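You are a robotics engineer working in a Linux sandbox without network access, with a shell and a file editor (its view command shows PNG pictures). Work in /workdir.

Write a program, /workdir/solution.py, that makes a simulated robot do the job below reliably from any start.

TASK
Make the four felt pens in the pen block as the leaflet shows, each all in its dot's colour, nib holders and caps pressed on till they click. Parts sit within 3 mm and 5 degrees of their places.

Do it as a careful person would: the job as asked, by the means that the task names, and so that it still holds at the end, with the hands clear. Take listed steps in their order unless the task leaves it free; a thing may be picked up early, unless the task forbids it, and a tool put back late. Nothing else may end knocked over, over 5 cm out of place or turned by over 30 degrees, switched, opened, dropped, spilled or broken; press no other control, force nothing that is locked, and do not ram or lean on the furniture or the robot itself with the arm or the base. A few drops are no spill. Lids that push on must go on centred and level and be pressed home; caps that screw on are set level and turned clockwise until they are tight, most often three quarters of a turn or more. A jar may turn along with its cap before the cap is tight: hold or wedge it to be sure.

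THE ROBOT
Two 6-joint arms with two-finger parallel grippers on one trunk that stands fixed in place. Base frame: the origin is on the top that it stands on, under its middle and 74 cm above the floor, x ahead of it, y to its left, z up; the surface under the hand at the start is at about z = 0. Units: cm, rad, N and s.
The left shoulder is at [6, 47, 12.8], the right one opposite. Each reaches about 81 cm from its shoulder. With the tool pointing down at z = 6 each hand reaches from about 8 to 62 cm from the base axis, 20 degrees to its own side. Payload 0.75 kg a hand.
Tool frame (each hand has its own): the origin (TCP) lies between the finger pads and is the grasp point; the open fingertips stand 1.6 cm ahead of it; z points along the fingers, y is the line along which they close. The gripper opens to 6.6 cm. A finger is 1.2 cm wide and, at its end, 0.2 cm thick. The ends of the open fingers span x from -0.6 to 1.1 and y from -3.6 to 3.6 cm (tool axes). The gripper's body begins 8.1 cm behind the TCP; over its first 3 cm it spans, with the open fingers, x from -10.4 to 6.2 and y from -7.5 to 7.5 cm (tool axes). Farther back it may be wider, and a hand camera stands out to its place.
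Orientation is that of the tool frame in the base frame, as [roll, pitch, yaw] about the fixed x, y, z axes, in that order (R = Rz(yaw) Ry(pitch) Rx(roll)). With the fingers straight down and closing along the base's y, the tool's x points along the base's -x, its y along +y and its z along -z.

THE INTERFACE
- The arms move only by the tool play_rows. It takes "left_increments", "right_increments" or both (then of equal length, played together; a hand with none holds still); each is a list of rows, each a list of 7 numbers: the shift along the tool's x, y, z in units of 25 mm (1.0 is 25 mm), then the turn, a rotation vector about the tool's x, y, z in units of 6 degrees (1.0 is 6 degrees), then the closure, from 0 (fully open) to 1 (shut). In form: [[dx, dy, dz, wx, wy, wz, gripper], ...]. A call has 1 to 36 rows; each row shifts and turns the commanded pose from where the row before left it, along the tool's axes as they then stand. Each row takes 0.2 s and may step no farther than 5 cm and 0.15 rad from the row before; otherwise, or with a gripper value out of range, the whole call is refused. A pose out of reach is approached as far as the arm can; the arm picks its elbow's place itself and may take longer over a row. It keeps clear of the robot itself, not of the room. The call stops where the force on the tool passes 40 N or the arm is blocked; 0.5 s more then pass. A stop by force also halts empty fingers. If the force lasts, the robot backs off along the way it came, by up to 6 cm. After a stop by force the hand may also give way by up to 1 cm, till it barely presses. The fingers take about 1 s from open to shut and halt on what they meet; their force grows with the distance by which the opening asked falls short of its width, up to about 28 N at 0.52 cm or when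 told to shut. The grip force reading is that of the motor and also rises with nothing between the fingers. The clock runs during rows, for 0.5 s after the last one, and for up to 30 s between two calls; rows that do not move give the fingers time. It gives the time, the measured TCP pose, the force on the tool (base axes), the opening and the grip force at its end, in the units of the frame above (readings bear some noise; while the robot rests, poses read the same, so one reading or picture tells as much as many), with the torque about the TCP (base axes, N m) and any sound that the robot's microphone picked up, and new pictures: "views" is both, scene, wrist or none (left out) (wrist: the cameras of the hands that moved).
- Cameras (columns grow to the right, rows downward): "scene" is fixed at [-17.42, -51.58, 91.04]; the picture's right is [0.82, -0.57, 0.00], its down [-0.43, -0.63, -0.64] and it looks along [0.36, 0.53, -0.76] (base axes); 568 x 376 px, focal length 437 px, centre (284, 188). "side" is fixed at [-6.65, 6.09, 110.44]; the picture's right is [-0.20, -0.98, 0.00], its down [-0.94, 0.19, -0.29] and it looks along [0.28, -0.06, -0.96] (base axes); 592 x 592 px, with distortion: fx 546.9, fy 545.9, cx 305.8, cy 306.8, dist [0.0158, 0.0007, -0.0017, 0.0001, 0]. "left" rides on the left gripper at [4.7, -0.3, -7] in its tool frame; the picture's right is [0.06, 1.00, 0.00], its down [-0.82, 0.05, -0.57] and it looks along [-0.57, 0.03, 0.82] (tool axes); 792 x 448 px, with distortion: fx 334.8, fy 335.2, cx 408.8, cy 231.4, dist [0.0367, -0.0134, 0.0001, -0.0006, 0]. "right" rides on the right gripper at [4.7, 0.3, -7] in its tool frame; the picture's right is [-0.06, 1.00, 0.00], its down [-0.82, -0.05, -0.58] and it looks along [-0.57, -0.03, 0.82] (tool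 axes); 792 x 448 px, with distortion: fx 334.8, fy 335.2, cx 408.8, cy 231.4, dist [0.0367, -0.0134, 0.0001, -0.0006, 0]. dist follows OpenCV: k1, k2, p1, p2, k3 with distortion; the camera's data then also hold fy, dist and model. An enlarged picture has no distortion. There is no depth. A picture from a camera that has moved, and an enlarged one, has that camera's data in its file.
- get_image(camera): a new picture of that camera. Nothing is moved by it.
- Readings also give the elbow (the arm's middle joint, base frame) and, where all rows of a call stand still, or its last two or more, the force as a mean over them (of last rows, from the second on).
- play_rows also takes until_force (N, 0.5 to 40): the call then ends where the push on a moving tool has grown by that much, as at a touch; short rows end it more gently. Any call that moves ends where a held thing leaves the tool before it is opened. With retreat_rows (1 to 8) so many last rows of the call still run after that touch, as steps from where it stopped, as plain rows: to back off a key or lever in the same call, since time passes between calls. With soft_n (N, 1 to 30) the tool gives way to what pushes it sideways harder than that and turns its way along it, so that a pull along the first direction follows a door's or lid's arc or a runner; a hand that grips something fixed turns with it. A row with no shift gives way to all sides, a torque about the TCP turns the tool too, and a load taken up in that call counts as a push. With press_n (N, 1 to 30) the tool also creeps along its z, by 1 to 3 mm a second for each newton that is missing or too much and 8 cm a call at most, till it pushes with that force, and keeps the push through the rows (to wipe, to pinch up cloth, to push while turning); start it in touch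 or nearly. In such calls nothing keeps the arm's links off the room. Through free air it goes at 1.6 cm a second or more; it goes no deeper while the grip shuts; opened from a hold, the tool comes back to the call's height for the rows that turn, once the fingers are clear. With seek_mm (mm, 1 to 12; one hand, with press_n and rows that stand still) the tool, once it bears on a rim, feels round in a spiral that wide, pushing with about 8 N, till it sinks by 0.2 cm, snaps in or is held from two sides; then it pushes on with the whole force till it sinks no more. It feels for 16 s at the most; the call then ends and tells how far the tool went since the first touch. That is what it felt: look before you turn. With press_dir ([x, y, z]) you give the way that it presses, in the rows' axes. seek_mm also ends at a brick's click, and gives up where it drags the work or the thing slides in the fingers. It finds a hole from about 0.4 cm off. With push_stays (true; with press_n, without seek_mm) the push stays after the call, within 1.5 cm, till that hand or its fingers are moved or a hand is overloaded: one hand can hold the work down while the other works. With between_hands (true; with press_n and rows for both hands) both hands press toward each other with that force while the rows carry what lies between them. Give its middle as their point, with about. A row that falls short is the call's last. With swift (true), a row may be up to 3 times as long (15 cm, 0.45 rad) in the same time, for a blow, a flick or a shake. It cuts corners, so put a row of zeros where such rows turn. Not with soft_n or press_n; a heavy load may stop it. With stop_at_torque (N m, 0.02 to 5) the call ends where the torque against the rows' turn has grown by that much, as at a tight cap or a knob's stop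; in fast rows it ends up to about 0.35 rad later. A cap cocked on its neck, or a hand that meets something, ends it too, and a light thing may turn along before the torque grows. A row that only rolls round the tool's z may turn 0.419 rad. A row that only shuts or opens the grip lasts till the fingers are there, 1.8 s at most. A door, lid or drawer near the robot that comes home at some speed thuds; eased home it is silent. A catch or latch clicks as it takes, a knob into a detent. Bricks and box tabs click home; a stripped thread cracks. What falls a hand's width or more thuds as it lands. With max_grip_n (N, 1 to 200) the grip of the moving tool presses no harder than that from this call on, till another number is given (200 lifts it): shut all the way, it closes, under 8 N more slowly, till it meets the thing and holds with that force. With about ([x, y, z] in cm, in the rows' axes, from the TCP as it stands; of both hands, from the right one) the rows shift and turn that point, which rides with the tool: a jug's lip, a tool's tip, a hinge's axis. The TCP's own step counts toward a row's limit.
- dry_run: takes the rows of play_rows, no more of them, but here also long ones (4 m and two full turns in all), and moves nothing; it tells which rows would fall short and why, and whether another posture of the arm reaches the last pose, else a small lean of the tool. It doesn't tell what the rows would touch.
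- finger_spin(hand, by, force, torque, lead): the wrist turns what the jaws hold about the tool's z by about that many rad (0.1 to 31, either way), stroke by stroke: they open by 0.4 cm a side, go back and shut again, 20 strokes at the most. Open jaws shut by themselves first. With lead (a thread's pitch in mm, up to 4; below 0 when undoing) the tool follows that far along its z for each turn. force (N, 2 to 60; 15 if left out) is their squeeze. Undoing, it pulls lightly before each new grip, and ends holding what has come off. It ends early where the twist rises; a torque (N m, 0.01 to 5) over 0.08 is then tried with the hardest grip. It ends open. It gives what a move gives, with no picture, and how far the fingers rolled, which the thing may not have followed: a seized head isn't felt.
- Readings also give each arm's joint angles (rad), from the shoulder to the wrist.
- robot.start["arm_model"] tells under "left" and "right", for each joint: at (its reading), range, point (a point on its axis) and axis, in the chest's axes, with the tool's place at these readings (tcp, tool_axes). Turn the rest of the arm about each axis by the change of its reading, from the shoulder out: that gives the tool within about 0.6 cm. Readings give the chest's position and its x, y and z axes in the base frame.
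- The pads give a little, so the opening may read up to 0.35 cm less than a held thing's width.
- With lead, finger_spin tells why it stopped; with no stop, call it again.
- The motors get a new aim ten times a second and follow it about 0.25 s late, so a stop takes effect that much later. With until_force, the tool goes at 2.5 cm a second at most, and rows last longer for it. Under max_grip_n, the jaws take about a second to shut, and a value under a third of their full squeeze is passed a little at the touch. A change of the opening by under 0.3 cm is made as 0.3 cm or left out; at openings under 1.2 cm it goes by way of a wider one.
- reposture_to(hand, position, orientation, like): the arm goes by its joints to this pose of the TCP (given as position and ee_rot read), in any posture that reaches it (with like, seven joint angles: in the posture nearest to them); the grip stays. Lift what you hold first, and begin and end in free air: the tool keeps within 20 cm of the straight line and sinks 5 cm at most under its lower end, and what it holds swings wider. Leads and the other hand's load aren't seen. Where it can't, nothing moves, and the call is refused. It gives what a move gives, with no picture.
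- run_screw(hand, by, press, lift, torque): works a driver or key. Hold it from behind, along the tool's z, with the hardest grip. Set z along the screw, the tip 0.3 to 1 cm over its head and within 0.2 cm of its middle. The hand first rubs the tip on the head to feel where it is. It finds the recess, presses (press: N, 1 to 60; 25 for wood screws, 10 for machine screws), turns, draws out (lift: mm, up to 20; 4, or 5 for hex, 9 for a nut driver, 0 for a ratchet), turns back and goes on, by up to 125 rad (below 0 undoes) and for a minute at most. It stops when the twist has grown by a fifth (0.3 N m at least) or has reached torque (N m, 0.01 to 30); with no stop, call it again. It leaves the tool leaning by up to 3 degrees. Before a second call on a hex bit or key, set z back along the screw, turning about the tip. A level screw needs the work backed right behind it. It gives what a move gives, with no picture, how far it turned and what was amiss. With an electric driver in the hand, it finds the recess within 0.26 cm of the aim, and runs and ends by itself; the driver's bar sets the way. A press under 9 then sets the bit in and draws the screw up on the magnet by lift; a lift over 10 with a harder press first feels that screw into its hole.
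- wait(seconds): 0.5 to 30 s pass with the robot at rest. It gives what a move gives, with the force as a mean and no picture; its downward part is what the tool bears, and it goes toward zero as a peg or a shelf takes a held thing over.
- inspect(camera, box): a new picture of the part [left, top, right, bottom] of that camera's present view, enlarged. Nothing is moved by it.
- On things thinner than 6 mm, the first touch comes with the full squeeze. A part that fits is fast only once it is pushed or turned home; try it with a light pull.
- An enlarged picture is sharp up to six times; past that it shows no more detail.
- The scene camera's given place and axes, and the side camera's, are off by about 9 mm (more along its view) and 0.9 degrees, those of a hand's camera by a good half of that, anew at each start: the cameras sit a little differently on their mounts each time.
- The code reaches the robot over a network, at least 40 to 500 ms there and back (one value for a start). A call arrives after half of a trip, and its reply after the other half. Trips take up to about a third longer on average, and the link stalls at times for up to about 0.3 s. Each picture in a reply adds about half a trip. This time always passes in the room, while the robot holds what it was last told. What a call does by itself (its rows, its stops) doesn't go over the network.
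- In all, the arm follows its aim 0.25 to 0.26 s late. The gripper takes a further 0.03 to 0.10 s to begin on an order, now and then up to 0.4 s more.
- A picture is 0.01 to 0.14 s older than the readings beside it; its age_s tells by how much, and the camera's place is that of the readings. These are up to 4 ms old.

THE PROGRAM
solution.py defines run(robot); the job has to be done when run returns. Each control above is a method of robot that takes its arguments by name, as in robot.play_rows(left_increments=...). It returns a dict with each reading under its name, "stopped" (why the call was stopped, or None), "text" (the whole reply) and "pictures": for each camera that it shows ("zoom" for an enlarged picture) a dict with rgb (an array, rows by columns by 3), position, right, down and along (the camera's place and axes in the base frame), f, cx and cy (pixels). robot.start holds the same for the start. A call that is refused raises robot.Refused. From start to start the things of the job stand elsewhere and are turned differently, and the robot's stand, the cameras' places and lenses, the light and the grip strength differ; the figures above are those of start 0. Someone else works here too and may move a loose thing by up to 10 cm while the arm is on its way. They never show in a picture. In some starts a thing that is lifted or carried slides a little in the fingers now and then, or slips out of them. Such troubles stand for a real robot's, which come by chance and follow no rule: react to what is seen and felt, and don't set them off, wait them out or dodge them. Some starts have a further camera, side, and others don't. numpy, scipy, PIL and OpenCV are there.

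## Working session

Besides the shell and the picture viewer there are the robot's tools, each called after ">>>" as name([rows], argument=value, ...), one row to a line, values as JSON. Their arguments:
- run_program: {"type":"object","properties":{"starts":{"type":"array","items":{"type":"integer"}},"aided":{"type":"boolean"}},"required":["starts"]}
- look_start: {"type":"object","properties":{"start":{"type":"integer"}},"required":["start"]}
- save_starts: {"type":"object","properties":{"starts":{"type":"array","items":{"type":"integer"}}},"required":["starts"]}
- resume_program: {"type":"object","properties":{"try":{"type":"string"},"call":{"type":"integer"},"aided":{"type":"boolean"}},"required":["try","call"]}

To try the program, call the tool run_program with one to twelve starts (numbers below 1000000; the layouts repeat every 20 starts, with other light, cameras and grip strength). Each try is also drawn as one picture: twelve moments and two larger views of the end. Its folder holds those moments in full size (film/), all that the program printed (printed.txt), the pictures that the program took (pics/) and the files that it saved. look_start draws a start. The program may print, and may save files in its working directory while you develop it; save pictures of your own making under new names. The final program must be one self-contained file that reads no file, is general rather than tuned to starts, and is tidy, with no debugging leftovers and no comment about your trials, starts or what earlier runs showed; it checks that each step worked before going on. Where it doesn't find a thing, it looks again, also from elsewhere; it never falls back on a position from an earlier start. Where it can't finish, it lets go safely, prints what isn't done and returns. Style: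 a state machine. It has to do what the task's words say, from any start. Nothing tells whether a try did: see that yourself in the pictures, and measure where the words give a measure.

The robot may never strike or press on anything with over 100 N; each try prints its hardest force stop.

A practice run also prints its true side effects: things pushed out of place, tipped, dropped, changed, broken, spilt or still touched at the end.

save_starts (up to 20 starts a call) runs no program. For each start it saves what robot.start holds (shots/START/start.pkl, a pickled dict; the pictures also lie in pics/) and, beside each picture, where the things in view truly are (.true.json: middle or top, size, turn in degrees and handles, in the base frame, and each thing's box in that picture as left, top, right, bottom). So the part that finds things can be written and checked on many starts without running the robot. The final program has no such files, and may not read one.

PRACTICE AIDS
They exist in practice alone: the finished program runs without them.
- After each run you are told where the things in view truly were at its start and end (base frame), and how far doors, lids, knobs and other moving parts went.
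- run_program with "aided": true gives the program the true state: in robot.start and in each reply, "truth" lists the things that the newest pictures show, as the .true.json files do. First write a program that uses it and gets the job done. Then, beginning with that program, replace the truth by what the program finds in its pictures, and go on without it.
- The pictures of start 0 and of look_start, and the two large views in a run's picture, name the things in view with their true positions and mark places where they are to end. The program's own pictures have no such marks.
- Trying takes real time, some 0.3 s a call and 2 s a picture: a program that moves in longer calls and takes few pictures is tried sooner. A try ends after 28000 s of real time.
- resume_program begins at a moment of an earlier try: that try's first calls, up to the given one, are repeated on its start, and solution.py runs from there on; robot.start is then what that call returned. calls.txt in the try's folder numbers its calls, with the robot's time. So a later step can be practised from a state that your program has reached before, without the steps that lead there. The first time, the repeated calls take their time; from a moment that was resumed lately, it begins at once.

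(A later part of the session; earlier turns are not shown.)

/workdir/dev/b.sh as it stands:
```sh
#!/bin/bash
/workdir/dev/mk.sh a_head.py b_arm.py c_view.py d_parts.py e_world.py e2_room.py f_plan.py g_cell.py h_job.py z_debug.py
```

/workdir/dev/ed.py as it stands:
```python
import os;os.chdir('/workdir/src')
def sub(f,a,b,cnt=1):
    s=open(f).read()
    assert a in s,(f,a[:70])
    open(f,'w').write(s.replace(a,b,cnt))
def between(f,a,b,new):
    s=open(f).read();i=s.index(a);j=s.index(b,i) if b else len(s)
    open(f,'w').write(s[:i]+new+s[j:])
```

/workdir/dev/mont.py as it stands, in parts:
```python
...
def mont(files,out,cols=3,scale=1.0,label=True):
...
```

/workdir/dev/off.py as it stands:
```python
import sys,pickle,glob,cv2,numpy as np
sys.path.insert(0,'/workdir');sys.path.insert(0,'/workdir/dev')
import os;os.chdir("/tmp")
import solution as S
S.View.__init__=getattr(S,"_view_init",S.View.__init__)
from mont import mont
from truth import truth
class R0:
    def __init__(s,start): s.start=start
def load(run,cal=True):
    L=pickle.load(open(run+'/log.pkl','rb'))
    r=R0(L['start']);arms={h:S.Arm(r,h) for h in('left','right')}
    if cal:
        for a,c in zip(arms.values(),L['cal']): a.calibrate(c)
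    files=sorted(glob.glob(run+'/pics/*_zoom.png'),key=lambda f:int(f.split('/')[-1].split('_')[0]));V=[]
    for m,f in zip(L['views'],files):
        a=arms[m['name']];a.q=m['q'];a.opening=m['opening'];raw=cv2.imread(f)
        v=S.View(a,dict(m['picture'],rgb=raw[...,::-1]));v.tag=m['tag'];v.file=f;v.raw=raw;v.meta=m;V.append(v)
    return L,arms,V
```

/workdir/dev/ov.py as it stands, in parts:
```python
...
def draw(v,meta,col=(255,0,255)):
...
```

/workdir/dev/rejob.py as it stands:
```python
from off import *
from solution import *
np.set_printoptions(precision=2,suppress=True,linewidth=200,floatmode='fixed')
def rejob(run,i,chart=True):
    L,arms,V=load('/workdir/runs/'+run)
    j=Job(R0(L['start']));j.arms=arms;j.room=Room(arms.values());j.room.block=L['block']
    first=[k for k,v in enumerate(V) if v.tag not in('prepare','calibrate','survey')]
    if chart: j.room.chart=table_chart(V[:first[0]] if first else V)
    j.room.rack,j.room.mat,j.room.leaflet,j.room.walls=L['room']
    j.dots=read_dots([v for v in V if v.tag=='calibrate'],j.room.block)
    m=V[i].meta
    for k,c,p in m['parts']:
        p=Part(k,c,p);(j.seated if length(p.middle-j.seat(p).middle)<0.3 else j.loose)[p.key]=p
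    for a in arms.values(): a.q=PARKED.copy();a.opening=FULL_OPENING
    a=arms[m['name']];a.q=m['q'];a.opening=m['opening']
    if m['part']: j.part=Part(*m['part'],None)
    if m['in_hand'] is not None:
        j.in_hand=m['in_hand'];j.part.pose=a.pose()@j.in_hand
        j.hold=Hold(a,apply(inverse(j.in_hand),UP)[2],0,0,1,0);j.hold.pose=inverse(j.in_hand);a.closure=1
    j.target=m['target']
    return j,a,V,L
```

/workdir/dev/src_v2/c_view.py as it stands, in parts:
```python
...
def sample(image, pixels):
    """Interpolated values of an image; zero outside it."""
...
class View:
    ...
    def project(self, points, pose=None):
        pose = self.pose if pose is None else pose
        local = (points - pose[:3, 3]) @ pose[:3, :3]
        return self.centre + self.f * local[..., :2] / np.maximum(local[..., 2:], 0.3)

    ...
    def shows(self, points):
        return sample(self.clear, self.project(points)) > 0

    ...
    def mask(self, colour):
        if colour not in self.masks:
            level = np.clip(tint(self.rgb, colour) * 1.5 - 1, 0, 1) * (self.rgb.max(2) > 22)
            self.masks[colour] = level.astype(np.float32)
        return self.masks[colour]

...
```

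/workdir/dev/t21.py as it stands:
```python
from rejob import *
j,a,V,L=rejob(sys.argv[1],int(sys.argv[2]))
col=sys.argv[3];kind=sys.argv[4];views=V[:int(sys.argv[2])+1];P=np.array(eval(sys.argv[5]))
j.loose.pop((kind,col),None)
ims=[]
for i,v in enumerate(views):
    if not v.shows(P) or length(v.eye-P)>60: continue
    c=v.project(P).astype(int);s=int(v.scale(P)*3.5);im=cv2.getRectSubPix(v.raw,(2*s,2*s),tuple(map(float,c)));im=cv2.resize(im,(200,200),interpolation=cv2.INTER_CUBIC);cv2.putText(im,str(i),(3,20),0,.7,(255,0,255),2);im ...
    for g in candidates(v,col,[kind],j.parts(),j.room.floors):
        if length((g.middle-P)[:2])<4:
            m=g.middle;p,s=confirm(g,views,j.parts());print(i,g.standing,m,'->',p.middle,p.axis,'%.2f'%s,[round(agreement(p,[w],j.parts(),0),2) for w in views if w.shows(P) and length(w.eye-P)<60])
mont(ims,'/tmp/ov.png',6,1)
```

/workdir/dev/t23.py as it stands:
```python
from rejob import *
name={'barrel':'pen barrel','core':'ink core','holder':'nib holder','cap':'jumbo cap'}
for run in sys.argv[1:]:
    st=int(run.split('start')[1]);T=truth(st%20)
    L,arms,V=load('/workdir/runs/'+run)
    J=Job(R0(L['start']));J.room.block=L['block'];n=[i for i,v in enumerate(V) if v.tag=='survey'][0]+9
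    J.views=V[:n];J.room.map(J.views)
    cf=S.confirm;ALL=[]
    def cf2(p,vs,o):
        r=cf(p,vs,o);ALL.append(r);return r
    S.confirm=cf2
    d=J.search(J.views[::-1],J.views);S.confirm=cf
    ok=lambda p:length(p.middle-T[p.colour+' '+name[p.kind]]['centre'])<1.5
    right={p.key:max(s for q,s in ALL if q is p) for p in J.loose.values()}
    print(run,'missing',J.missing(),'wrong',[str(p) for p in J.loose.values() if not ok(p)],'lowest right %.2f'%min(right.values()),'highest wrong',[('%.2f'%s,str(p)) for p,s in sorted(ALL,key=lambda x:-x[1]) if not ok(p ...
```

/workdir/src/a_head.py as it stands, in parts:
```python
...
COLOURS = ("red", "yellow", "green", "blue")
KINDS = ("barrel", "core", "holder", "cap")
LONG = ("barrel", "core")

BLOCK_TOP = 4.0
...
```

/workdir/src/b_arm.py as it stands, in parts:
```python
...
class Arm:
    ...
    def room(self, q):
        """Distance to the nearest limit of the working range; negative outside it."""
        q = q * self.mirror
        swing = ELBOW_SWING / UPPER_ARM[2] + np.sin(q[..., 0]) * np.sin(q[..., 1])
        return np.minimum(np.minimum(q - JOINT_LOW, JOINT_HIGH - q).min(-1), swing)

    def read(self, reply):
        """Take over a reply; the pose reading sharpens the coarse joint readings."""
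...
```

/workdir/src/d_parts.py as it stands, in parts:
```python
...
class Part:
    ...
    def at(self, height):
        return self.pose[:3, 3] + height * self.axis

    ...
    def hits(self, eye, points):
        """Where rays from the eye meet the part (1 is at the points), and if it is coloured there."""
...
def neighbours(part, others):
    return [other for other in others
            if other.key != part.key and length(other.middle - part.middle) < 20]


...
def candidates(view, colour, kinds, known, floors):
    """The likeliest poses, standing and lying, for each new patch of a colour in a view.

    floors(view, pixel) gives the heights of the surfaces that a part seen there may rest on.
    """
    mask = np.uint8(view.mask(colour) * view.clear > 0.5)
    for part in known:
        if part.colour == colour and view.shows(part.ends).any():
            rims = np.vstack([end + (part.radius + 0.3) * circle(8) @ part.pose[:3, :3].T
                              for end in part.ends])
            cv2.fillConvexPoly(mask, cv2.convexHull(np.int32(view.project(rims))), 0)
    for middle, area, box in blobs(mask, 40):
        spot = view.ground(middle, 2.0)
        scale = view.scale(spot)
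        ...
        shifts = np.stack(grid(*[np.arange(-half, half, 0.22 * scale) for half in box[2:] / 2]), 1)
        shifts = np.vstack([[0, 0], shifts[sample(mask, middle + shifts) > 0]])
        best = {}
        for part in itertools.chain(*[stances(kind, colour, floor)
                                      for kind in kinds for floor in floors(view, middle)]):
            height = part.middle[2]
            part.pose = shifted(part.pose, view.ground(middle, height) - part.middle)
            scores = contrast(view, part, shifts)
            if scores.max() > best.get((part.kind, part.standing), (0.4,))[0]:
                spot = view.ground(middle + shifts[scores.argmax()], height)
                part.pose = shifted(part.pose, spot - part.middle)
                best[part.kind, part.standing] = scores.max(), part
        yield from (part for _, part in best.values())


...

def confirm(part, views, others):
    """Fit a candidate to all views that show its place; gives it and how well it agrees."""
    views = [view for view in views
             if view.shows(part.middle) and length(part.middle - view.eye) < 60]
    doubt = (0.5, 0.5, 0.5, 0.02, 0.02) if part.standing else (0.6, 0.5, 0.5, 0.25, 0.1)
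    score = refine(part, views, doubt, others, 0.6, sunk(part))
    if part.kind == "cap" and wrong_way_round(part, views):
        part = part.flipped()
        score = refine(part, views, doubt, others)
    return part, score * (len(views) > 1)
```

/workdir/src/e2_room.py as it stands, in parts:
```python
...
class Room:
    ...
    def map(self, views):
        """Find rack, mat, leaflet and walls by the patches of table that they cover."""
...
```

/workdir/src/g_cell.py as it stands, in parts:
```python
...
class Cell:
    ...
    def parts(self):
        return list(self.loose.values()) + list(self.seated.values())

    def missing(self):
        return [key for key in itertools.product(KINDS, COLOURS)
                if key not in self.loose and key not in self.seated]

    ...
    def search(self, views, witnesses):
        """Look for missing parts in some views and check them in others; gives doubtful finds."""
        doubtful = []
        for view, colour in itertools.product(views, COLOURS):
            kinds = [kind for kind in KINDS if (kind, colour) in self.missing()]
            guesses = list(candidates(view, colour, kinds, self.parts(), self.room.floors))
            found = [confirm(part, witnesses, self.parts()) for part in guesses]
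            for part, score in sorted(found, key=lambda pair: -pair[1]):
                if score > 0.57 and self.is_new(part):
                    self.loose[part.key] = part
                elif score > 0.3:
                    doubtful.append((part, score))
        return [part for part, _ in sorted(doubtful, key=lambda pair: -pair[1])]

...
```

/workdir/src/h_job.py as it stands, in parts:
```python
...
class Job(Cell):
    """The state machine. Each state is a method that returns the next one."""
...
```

```bash
cd /workdir/dev; grep -m1 found ../runs/015_start22/notes.txt | cut -c1-100; grep -m1 found ../runs/013_start0/notes.txt | cut -c1-100;  python3 t21.py 015_start22 25 blue barrel "[30.0,33.5,5.3]" | sed 's/np.float64//g'| cut -c1-190; cp /tmp/ov.png /tmp/ov1.png;  python3 t21.py 013_start0 25 blue barrel "[29.5,39.3,5.3]" | sed 's/np.float64//g'| cut -c1-190
```

```text
v37 found [('cap', 'yellow')] [26.60 31.46 -0.03] [ 27.20 -33.24   0.00] [45.60 -4.79  0.02] (np.floTraceback (most recent call last):
  File "/workdir/dev/t21.py", line 2, in <module>
    j,a,V,L=rejob(sys.argv[1],int(sys.argv[2]))
            ~~~~~^^^^^^^^^^^^^^^^^^^^^^^^^^^^^^
  File "/workdir/dev/rejob.py", line 20, in rejob
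    j.target=m['target']
             ~^^^^^^^^^^
KeyError: 'target'
```

View /tmp/ov1.png

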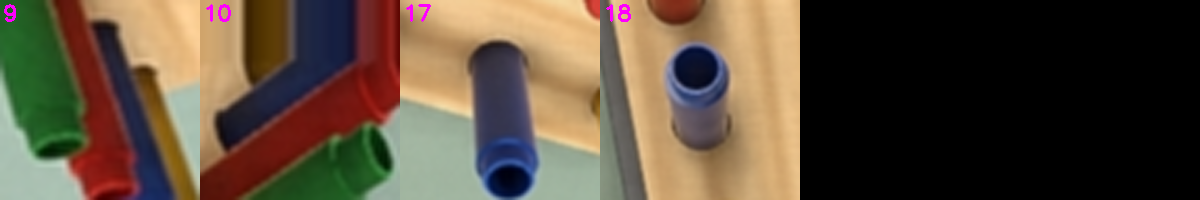

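```bash
cd /workdir/dev; python3 - <<'EOF'
from ed import *
sub('d_parts.py','mask = np.uint8(view.mask(colour) * view.clear > 0.5)','mask = np.uint8(view.mask(colour) * view.clear > 0.3)')
sub('d_parts.py','(0.4,))[0]','(0.25,))[0]')
EOF
./b.sh; time (echo 014_start0 015_start20 015_start21 015_start22 015_start23 013_start0 | xargs -n1 -P2 python3 t23.py 2>&1 | cut -c1-250)
```

```text
2039 ../solution.py
015_start20 missing [] wrong [] lowest right 0.70 highest wrong [('0.53', 'red cap'), ('0.51', 'blue holder')] doubtful []
014_start0 missing [] wrong [] lowest right 0.73 highest wrong [('0.53', 'green holder'), ('0.53', 'yellow holder')] doubtful []
015_start21 missing [] wrong [] lowest right 0.67 highest wrong [('0.50', 'red core'), ('0.49', 'yellow cap')] doubtful []
015_start22 missing [('barrel', 'blue')] wrong [] lowest right 0.73 highest wrong [('0.55', 'red holder'), ('0.52', 'blue cap')] doubtful [('blue barrel', False)]
015_start23 missing [] wrong [] lowest right 0.73 highest wrong [('0.54', 'red holder'), ('0.52', 'blue core')] doubtful []
013_start0 missing [('barrel', 'red'), ('barrel', 'blue')] wrong ['red cap', 'blue cap'] lowest right 0.64 highest wrong [('0.88', 'red cap'), ('0.65', 'yellow cap')] doubtful [('red barrel', False), ('red barrel', False), ('red barrel', False), ('re
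real	0m54.456s
user	1m32.522s
sys	0m5.574s
```

```bash
cd /workdir/dev; sed -i "s/m\['target'\]/m.get('target')/" rejob.py; cat > t24.py <<'EOF'
from rejob import *
from ov import draw
run=sys.argv[1]
L,arms,V=load('/workdir/runs/'+run)
J=Job(R0(L['start']));J.room.block=L['block'];n=[i for i,v in enumerate(V) if v.tag=='survey'][0]+9
J.views=V[:n];J.room.map(J.views);print(n,[v.tag[0] for v in V[:n+2]],J.room.rack,J.room.mat,J.room.leaflet)
J.search(J.views[::-1],J.views)
for p in J.loose.values(): print(p,p.middle,p.axis)
mont([draw(v,dict(parts=[(p.kind,p.colour,p.pose) for p in J.parts()],in_hand=None)) for v in V[n-9:n-5]],'/tmp/ov.png',2,0.8)
EOF
python3 t24.py 013_start0
```

```text
26 ['p', 'c', 'c', 'c', 'c', 'c', 'c', 'c', 'c', 'c', 'c', 'c', 'c', 'c', 'c', 'c', 'c', 's', 's', 's', 's', 's', 's', 's', 's', 'p', 'p', 'p'] [26.18 37.27  0.14] [ 26.68 -27.78  -0.01] [43.93  0.27  0.08]
red cap [29.83 34.75  4.63] [-0.02  0.01 -1.00]
blue cap [29.37 39.14  6.19] [ 0.06 -0.07 -1.00]
red holder [ 34.92 -10.38   1.04] [-0.85  0.49 -0.18]
green barrel [30.58 29.73  5.22] [ 0.00 -0.01  1.00]
blue holder [33.40 10.62  1.02] [-0.92 -0.35 -0.18]
red core [22.32 38.88  5.65] [-0.00 -0.01  1.00]
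yellow core [23.69 28.73  5.80] [0.00 0.00 1.00]
yellow barrel [28.56 44.73  4.91] [-0.00  0.00  1.00]
green core [21.60 43.75  5.54] [-0.00 -0.00  1.00]
blue core [23.04 33.75  5.69] [-0.01 -0.00  1.00]
yellow cap [ 32.24 -33.66   2.01] [ 0.00 -1.00 -0.01]
yellow holder [ 23.51 -22.68   1.78] [-0.88  0.44 -0.18]
green cap [ 30.28 -25.26   2.90] [0.00 0.01 1.00]
green holder [ 23.22 -30.38   3.09] [ 0.00 -0.00  1.00]
```

View /tmp/ov.png

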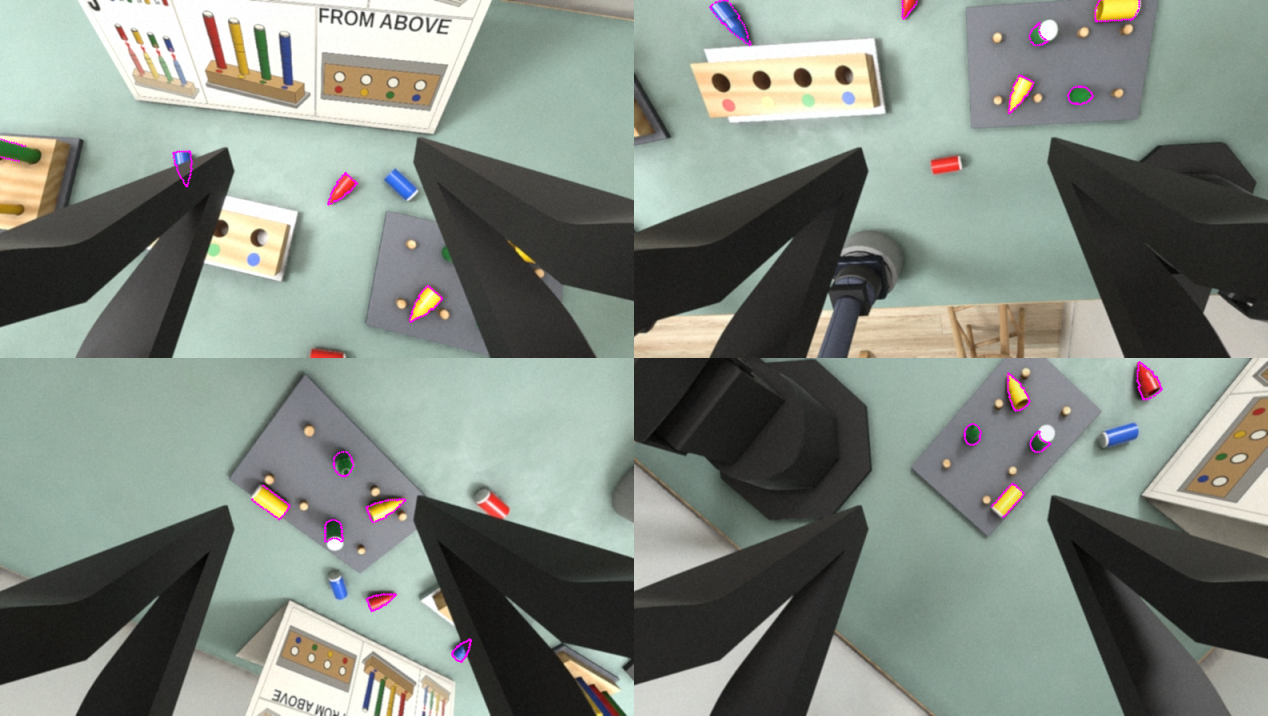

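```bash
cd /workdir/dev; python3 - <<'EOF'
from ed import *
sub('g_cell.py','''        for view, colour in itertools.product(views, COLOURS):
            kinds = [kind for kind in KINDS if (kind, colour) in self.missing()]
''','''        for group, view, colour in itertools.product((LONG, SHORT), views, COLOURS):
            kinds = [kind for kind in group if (kind, colour) in self.missing()]
''')
sub('a_head.py','''KINDS = ("barrel", "core", "holder", "cap")
LONG = ("barrel", "core")
''','''LONG, SHORT = ("barrel", "core"), ("holder", "cap")
KINDS = LONG + SHORT
''')
sub('d_parts.py','''def confirm(''','''def runs_on(part, views, others):
    """Whether a part's colour goes on past one of its ends, as it does on something longer."""
    beyond = np.array([part.at(-1.5), part.at(part.height + 1.5)])
    votes = np.zeros(2)
    for view in views:
        free = view.shows(beyond)
        for solid in [part] + neighbours(part, others):
            free &= np.isinf(solid.hits(view.eye, beyond)[0])
        votes += free * (sample(view.mask(part.colour), view.project(beyond)) - 0.5)
    return votes.max() > 0


def confirm(''')
sub('d_parts.py','''    return part, score * (len(views) > 1)''','''    return part, score * (len(views) > 1 and (part.long or not runs_on(part, views, others)))''')
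EOF
./b.sh; time (echo 012_start0 011_start0 014_start0 015_start20 015_start21 015_start22 015_start23 013_start0 | xargs -n1 -P2 python3 t23.py 2>&1 | cut -c1-250)
```

```text
2051 ../solution.py
012_start0 missing [] wrong [] lowest right 0.66 highest wrong [('0.47', 'red cap'), ('0.46', 'yellow holder')] doubtful []
011_start0 missing [('barrel', 'yellow'), ('core', 'green')] wrong ['blue barrel'] lowest right 0.57 highest wrong [('0.57', 'blue barrel'), ('0.57', 'green holder')] doubtful [('green core', False)]
014_start0 missing [] wrong [] lowest right 0.73 highest wrong [('0.53', 'green holder'), ('0.53', 'yellow holder')] doubtful []
015_start20 missing [] wrong [] lowest right 0.70 highest wrong [('0.53', 'red cap'), ('0.51', 'blue holder')] doubtful []
015_start21 missing [] wrong [] lowest right 0.67 highest wrong [('0.50', 'red core'), ('0.49', 'yellow cap')] doubtful []
015_start22 missing [('barrel', 'blue')] wrong [] lowest right 0.73 highest wrong [('0.55', 'red holder'), ('0.52', 'blue cap')] doubtful [('blue barrel', False), ('blue barrel', False), ('blue barrel', False), ('blue barrel', False), ('blue barrel',
015_start23 missing [] wrong [] lowest right 0.73 highest wrong [('0.54', 'red holder'), ('0.52', 'blue core')] doubtful []
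013_start0 missing [] wrong [] lowest right 0.63 highest wrong [('0.49', 'green cap'), ('0.48', 'red core')] doubtful []
real	1m15.785s
user	2m21.110s
sys	0m6.767s
```

```bash
cd /workdir/dev; python3 - <<'EOF'
from ed import *
sub('g_cell.py','score > 0.57 and','score > 0.58 and')
EOF
./b.sh; cat > sm.sh <<'EOF'
#!/bin/bash
# short report of a batch: sm.sh 016
for d in /workdir/runs/$1_*; do echo "== $(basename $d) $(tail -1 $d/notes.txt)"; python3 - $d <<'PY'
import sys,re
L=open(sys.argv[1]+'/notes.txt').read().splitlines();last='';n=0;out=[];pk=[]
for l in L:
    w=l.split()
    if '== pick' in l: last=l;out.append(w[3][0]+w[4][:2]+':'+w[7][0]+w[9]+('^' if w[11]!='0' else ''))
    if '== lay_down' in l: out[-1]+='*'
    show=re.search('SETBACK|closer|thud|leant',l) or (w[1]=='found' and w[2]!='[]')
    f=[float(x) for x in re.findall(r'-?\d+\.\d+',l)]
    if w[1]=='held' and (f[0]<0.55 or w[3]!='1'): show=1
    if w[1]=='pick' and (f[0]<0.55 or len(f)>1 and f[1]<0.55): show=1
    if w[1]=='pen' and f[0]<0.5 or w[1]=='check' and (f[0]<0.5 or max(map(abs,f[1:4]))>0.35): show=1
    if w[1]=='settled' and (f[3]>9 or max(map(abs,f[:3]))>0.3): show=1
    if w[1]=='poke' and f[6]>(-0.12 if f[0]==8.9 and 'holder' in last else -0.4): show=1
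    if w[1]=='press' and int(w[2])>18: show=1
    if w[1]=='hole' and int(w[2])<3: show=1
    if show: print('  ',l[:125],'|',out[-1] if out else '')
print('  ',' '.join(out))
PY
done
EOF
chmod +x sm.sh
```

```text
2051 ../solution.py
```

>>> run_program(starts=[24,25,26,27,28,29])

```text
start 24: the program ran to its end; ended at 1563 s after 701 calls; force stops 0; side effects: none; picture: runs/016_start24/film.png
truly, at the start (base frame, cm): red pen barrel middle [33.9, 33.5, 5.3], turned -91.0 degrees; red ink core middle [27.0, 38.6, 5.7], turned -91.0 degrees; yellow pen barrel middle [34.0, 43.5, 5.3], turned -91.0 degrees; yellow ink core middle [26.8, 28.6, 5.7], turned -91.0 degrees; green pen barrel middle [33.8, 28.5, 5.3], turned -91.0 degrees; green ink core middle [27.0, 43.6, 5.7], turned -91.0 degrees; blue pen barrel middle [34.0, 38.5, 5.3], turned -91.0 degrees; blue ink core middle [26.9, 33.6, 5.7], turned -91.0 degrees; red nib holder middle [40.5, -13.2, 0.8], turned 1.0 degrees; red jumbo cap middle [37.1, -37.9, 1.8], turned 51.0 degrees; yellow nib holder middle [29.6, -33.0, 1.6], turned -46.0 degrees; yellow jumbo cap middle [36.4, -30.2, 2.8], turned -83.0 degrees; green nib holder middle [32.2, -22.3, 1.6], turned 56.0 degrees; green jumbo cap middle [35.8, -25.3, 2.8], turned -83.0 degrees; blue nib holder middle [27.9, -41.4, 0.8], turned -35.0 degrees; blue jumbo cap middle [41.0, -8.6, 1.1], turned -3.0 degrees
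truly, at the end (base frame, cm): red pen barrel middle [32.4, 11.7, 5.5], turned -5.0 degrees; red ink core middle [32.4, 11.7, 6.3], turned -76.0 degrees; yellow pen barrel middle [32.5, 6.9, 5.5], turned -10.0 degrees; yellow ink core middle [32.4, 6.9, 6.3], turned 5.0 degrees; green pen barrel middle [32.5, 2.2, 5.5], turned 41.0 degrees; green ink core middle [32.4, 2.2, 6.3], turned -16.0 degrees; blue pen barrel middle [32.5, -2.6, 5.5], turned 107.0 degrees; blue ink core middle [32.4, -2.6, 6.3], turned 109.0 degrees; red nib holder middle [32.4, 11.7, 11.3], turned 63.0 degrees; red jumbo cap middle [32.4, 11.7, 12.6], turned -71.0 degrees; yellow nib holder middle [32.5, 6.9, 11.3], turned 104.0 degrees; yellow jumbo cap middle [32.5, 6.9, 12.6], turned -143.0 degrees; green nib holder middle [32.5, 2.2, 11.3], turned -105.0 degrees; green jumbo cap middle [32.5, 2.2, 12.6], turned 78.0 degrees; blue nib holder middle [32.5, -2.6, 11.3], turned -16.0 degrees; blue jumbo cap middle [32.5, -2.6, 12.6], turned -76.0 degrees
Setback: the yellow cap is not where it was.
Setback: the green cap is not where it was.
Setback: the green cap is not where it was.
Setback: the blue cap is not where it was.
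All four pens are made.

start 25: the program ran to its end; ended at 903 s after 529 calls; force stops 0; side effects: none; picture: runs/016_start25/film.png
truly, at the start (base frame, cm): red pen barrel middle [34.5, 18.3, 5.3], turned -90.0 degrees; red ink core middle [27.4, 23.2, 5.7], turned -90.0 degrees; yellow pen barrel middle [34.4, 28.3, 5.3], turned -90.0 degrees; yellow ink core middle [27.5, 13.2, 5.7], turned -90.0 degrees; green pen barrel middle [34.5, 13.3, 5.3], turned -90.0 degrees; green ink core middle [27.4, 28.2, 5.7], turned -90.0 degrees; blue pen barrel middle [34.4, 23.3, 5.3], turned -90.0 degrees; blue ink core middle [27.5, 18.2, 5.7], turned -90.0 degrees; red nib holder middle [33.0, -34.0, 1.6], turned 88.0 degrees; red jumbo cap middle [21.6, -38.7, 1.1], turned -168.0 degrees; yellow nib holder middle [28.3, -42.0, 3.1], turned -101.0 degrees; yellow jumbo cap middle [34.2, -48.3, 2.8], turned -101.0 degrees; green nib holder middle [27.3, -46.9, 3.1], turned -101.0 degrees; green jumbo cap middle [35.1, -43.4, 2.8], turned -101.0 degrees; blue nib holder middle [39.8, -29.8, 0.8], turned -73.0 degrees; blue jumbo cap middle [19.0, -28.0, 1.1], turned 106.0 degrees
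truly, at the end (base frame, cm): red pen barrel middle [32.5, -3.2, 5.5], turned -105.0 degrees; red ink core middle [32.5, -3.3, 6.3], turned 123.0 degrees; yellow pen barrel middle [32.5, -8.0, 5.5], turned 107.0 degrees; yellow ink core middle [32.5, -8.0, 6.3], turned -103.0 degrees; green pen barrel middle [32.4, -12.9, 5.5], turned -70.0 degrees; green ink core middle [32.4, -12.9, 6.3], turned -36.0 degrees; blue pen barrel middle [32.4, -17.7, 5.5], turned -90.0 degrees; blue ink core middle [32.4, -17.6, 6.3], turned -52.0 degrees; red nib holder middle [32.5, -3.3, 11.3], turned -28.0 degrees; red jumbo cap middle [32.5, -3.3, 12.6], turned 112.0 degrees; yellow nib holder middle [32.4, -8.0, 11.3], turned 149.0 degrees; yellow jumbo cap middle [32.4, -8.0, 12.6], turned -121.0 degrees; green nib holder middle [32.4, -12.9, 11.3], turned -135.0 degrees; green jumbo cap middle [32.3, -12.9, 12.6], turned -121.0 degrees; blue nib holder middle [32.4, -17.7, 11.3], turned -60.0 degrees; blue jumbo cap middle [32.4, -17.7, 12.6], turned -39.0 degrees
Setback: the blue barrel is not where it was.
All four pens are made.

start 26: the program ran to its end; ended at 2092 s after 1123 calls; force stops 0; side effects: none; picture: runs/016_start26/film.png
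truly, at the start (base frame, cm): red pen barrel middle [28.5, 29.4, 5.3], turned -92.0 degrees; red ink core middle [21.7, 34.7, 5.7], turned -92.0 degrees; yellow pen barrel middle [28.9, 39.4, 5.3], turned -92.0 degrees; yellow ink core middle [21.3, 24.7, 5.7], turned -92.0 degrees; green pen barrel middle [28.3, 24.4, 5.3], turned -92.0 degrees; green ink core middle [21.9, 39.7, 5.7], turned -92.0 degrees; blue pen barrel middle [28.7, 34.4, 5.3], turned -92.0 degrees; blue ink core middle [21.5, 29.7, 5.7], turned -92.0 degrees; red nib holder middle [31.5, -49.5, 0.9], turned 161.0 degrees; red jumbo cap middle [28.8, -14.5, 1.1], turned -55.0 degrees; yellow nib holder middle [23.1, -29.1, 3.1], turned -86.0 degrees; yellow jumbo cap middle [31.5, -31.3, 1.8], turned -18.0 degrees; green nib holder middle [23.5, -34.1, 3.1], turned -86.0 degrees; green jumbo cap middle [32.0, -26.7, 1.8], turned -10.0 degrees; blue nib holder middle [33.8, -40.3, 1.6], turned -157.0 degrees; blue jumbo cap middle [44.3, -23.7, 1.1], turned 80.0 degrees
truly, at the end (base frame, cm): red pen barrel middle [27.4, 6.8, 5.5], turned 15.0 degrees; red ink core middle [27.4, 6.8, 6.3], turned -1.0 degrees; yellow pen barrel middle [27.4, 1.9, 5.5], turned -12.0 degrees; yellow ink core middle [27.4, 1.9, 6.3], turned -53.0 degrees; green pen barrel middle [27.4, -2.9, 5.5], turned 72.0 degrees; blue pen barrel middle [27.4, -7.7, 5.5], turned 58.0 degrees; blue ink core middle [27.5, -7.6, 6.3], turned -12.0 degrees; red nib holder middle [27.3, 6.9, 11.8], turned 56.0 degrees; red jumbo cap middle [28.8, -14.5, 1.1], turned -55.0 degrees; yellow nib holder middle [27.4, 1.9, 11.3], turned 108.0 degrees; yellow jumbo cap middle [27.4, 1.9, 12.6], turned -114.0 degrees; green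 nib holder middle [27.4, -2.9, 11.3], turned 114.0 degrees; green jumbo cap middle [27.4, -2.9, 12.6], turned -108.0 degrees; blue nib holder middle [27.4, -7.7, 11.3], turned -29.0 degrees; blue jumbo cap middle [27.4, -7.7, 12.6], turned -51.0 degrees; barrel board middle [25.2, 32.0, 1.4], turned -92.0 degrees
solution.py:953: RuntimeWarning: invalid value encountered in divide
  return gain / np.maximum(clear.sum(1), 0.75 * keep.sum())
Setback: the red holder does not go in.
Setback: the red core is not to be seen.
Setback: the red core is not to be seen.
Setback: the red core is not to be seen.
Setback: the red core is not to be seen.
Setback: the yellow cap is not where it was.
Setback: the yellow cap did not click.
Setback: the yellow cap is not where it was.
Setback: the yellow cap is not where it was.
Not done: red barrel, red core, red holder, red cap

start 27: the program ran to its end; ended at 1369 s after 788 calls; force stops 0; side effects: none; picture: runs/016_start27/film.png
truly, at the start (base frame, cm): red pen barrel middle [35.2, 34.9, 5.3], turned -93.0 degrees; red ink core middle [28.5, 40.3, 5.7], turned -93.0 degrees; yellow pen barrel middle [35.8, 44.9, 5.3], turned -93.0 degrees; yellow ink core middle [28.0, 30.3, 5.7], turned -93.0 degrees; green pen barrel middle [35.0, 29.9, 5.3], turned -93.0 degrees; green ink core middle [28.8, 45.3, 5.7], turned -93.0 degrees; blue pen barrel middle [35.5, 39.9, 5.3], turned -93.0 degrees; blue ink core middle [28.2, 35.3, 5.7], turned -93.0 degrees; red nib holder middle [45.1, -41.1, 0.9], turned -88.0 degrees; red jumbo cap middle [24.4, -35.1, 1.8], turned 84.0 degrees; yellow nib holder middle [29.6, -29.1, 1.6], turned -119.0 degrees; yellow jumbo cap middle [34.7, -31.7, 2.8],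 turned -83.0 degrees; green nib holder middle [27.8, -32.6, 3.1], turned -83.0 degrees; green jumbo cap middle [34.1, -26.7, 2.8], turned -83.0 degrees; blue nib holder middle [33.8, -42.1, 1.0], turned -26.0 degrees; blue jumbo cap middle [28.4, -14.5, 1.1], turned 3.0 degrees
truly, at the end (base frame, cm): red pen barrel middle [32.4, 11.7, 5.5], turned -3.0 degrees; red ink core middle [32.3, 11.7, 6.3], turned -75.0 degrees; yellow pen barrel middle [32.5, 6.9, 5.5], turned -22.0 degrees; yellow ink core middle [32.5, 7.0, 6.3], turned -49.0 degrees; green pen barrel middle [32.4, 2.1, 5.5], turned 48.0 degrees; green ink core middle [32.4, 2.2, 6.3], turned -17.0 degrees; blue pen barrel middle [32.3, -2.7, 5.5], turned 105.0 degrees; blue ink core middle [32.3, -2.7, 6.3], turned 102.0 degrees; red nib holder middle [32.4, 11.7, 11.2], turned -56.0 degrees; red jumbo cap middle [32.4, 11.7, 12.6], turned -95.0 degrees; yellow nib holder middle [32.5, 6.9, 11.3], turned -76.0 degrees; yellow jumbo cap middle [32.5, 6.9, 12.6], turned 177.0 degrees; green nib holder middle [32.4, 2.1, 11.3], turned 136.0 degrees; green jumbo cap middle [32.4, 2.1, 12.6], turned 137.0 degrees; blue nib holder middle [32.3, -2.7, 11.3], turned -33.0 degrees; blue jumbo cap middle [32.3, -2.7, 12.6], turned -56.0 degrees
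solution.py:953: RuntimeWarning: invalid value encountered in divide
  return gain / np.maximum(clear.sum(1), 0.75 * keep.sum())
Setback: the right arm cannot follow that line.
Setback: the yellow cap is not where it was.
Setback: the green cap is not in its place.
Setback: the red cap is not to be seen.
Setback: the red cap is not to be seen.
Setback: the red cap did not click.
Setback: the red cap is not to be seen.
Not done: red cap

start 28: the program ran to its end; ended at 2236 s after 1111 calls; force stops 0; side effects: none; picture: runs/016_start28/film.png
truly, at the start (base frame, cm): red pen barrel middle [35.6, 35.0, 5.3], turned -92.0 degrees; red ink core middle [28.8, 40.2, 5.7], turned -92.0 degrees; yellow pen barrel middle [36.0, 45.0, 5.3], turned -92.0 degrees; yellow ink core middle [28.4, 30.2, 5.7], turned -92.0 degrees; green pen barrel middle [35.4, 30.0, 5.3], turned -92.0 degrees; green ink core middle [29.0, 45.2, 5.7], turned -92.0 degrees; blue pen barrel middle [35.8, 40.0, 5.3], turned -92.0 degrees; blue ink core middle [28.6, 35.2, 5.7], turned -92.0 degrees; red nib holder middle [26.2, -40.8, 1.0], turned -158.0 degrees; red jumbo cap middle [38.1, -12.5, 1.1], turned 75.0 degrees; yellow nib holder middle [27.1, -23.8, 1.6], turned -86.0 degrees; yellow jumbo cap middle [31.4, -24.1, 1.8], turned 86.0 degrees; green nib holder middle [30.7, -31.3, 1.6], turned 178.0 degrees; green jumbo cap middle [37.2, -31.1, 1.8], turned -20.0 degrees; blue nib holder middle [44.8, -12.6, 0.8], turned -89.0 degrees; blue jumbo cap middle [28.1, -10.3, 1.1], turned 118.0 degrees
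truly, at the end (base frame, cm): red pen barrel middle [32.4, 11.7, 5.5], turned 1.0 degrees; red ink core middle [32.4, 11.8, 6.3], turned -74.0 degrees; yellow pen barrel middle [32.4, 6.8, 5.5], turned -15.0 degrees; yellow ink core middle [32.4, 6.9, 6.3], turned -45.0 degrees; green pen barrel middle [32.4, 2.1, 5.5], turned 49.0 degrees; green ink core middle [32.5, 2.2, 6.3], turned -11.0 degrees; blue pen barrel middle [32.4, -2.7, 5.5], turned 105.0 degrees; blue ink core middle [32.4, -2.6, 6.3], turned 107.0 degrees; red nib holder middle [32.4, 11.7, 11.3], turned -123.0 degrees; red jumbo cap middle [32.4, 11.7, 12.6], turned -88.0 degrees; yellow nib holder middle [32.3, 6.8, 11.9], turned -75.0 degrees; yellow jumbo cap middle [31.3, -23.7, 1.9], turned 99.0 degrees; green nib holder middle [32.4, 2.1, 11.3], turned -105.0 degrees; green jumbo cap middle [32.4, 2.1, 12.6], turned -84.0 degrees; blue nib holder middle [32.4, -2.7, 11.3], turned -76.0 degrees; blue jumbo cap middle [32.4, -2.7, 12.6], turned -101.0 degrees
Setback: the yellow holder does not go in.
Setback: the yellow core is not to be seen.
Setback: the yellow core is not to be seen.
Setback: the yellow core is not to be seen.
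Setback: the yellow core is not to be seen.
Setback: the green holder does not go in.
Setback: the green core is not to be seen.
Setback: the red cap is not where it was.
Setback: the green cap is not where it was.
Not done: yellow core, yellow holder, yellow cap

start 29: the program ran to its end; ended at 2033 s after 1034 calls; force stops 0; side effects: none; picture: runs/016_start29/film.png
truly, at the start (base frame, cm): red pen barrel middle [36.0, 34.6, 5.3], turned -69.0 degrees; red ink core middle [27.6, 36.7, 5.7], turned -69.0 degrees; yellow pen barrel middle [32.4, 43.9, 5.3], turned -69.0 degrees; yellow ink core middle [31.3, 27.4, 5.7], turned -69.0 degrees; green pen barrel middle [37.8, 29.9, 5.3], turned -69.0 degrees; green ink core middle [25.8, 41.4, 5.7], turned -69.0 degrees; blue pen barrel middle [34.2, 39.2, 5.3], turned -69.0 degrees; blue ink core middle [29.5, 32.0, 5.7], turned -69.0 degrees; red nib holder middle [33.4, -10.8, 0.8], turned -170.0 degrees; red jumbo cap middle [57.7, -40.3, 1.1], turned -93.0 degrees; yellow nib holder middle [31.5, -28.6, 1.6], turned 169.0 degrees; yellow jumbo cap middle [36.4, -33.6, 2.8], turned -87.0 degrees; green nib holder middle [26.8, -30.5, 1.6], turned -172.0 degrees; green jumbo cap middle [36.1, -28.6, 2.8], turned -87.0 degrees; blue nib holder middle [23.3, -42.1, 0.8], turned 140.0 degrees; blue jumbo cap middle [41.2, -4.6, 1.1], turned 40.0 degrees
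truly, at the end (base frame, cm): red pen barrel middle [32.3, 11.6, 5.5], turned 73.0 degrees; red ink core middle [32.3, 11.6, 6.3], turned -78.0 degrees; yellow pen barrel middle [32.4, 6.9, 5.5], turned 154.0 degrees; yellow ink core middle [32.4, 6.9, 6.3], turned 4.0 degrees; green pen barrel middle [32.4, 2.2, 5.5], turned -105.0 degrees; green ink core middle [32.5, 2.2, 6.3], turned -7.0 degrees; blue pen barrel middle [32.4, -2.7, 5.5], turned -91.0 degrees; blue ink core middle [32.4, -2.7, 6.3], turned 33.0 degrees; red nib holder middle [32.3, 11.6, 11.3], turned -49.0 degrees; red jumbo cap middle [32.3, 11.6, 12.6], turned -92.0 degrees; yellow nib holder middle [32.4, 6.9, 11.3], turned -55.0 degrees; yellow jumbo cap middle [32.4, 6.9, 12.6], turned -177.0 degrees; green nib holder middle [32.4, 2.2, 11.3], turned -83.0 degrees; green jumbo cap middle [32.4, 2.2, 12.6], turned 73.0 degrees; blue nib holder middle [32.4, -2.7, 11.3], turned 25.0 degrees; blue jumbo cap middle [32.4, -2.7, 12.6], turned -80.0 degrees
Setback: the yellow cap is not where it was.
Setback: the green cap is not where it was.
Setback: the green cap is not where it was.
Setback: the blue cap is not where it was.
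Setback: the blue cap is not to be seen.
Setback: the blue cap is not to be seen.
Setback: the blue cap is not to be seen.
Setback: the blue cap is not where it was.
Setback: the red cap is not to be seen.
Setback: the red cap is not where it was.
Setback: the red cap is not to be seen.
Setback: the red cap is not to be seen.
Not done: red cap, blue cap
```

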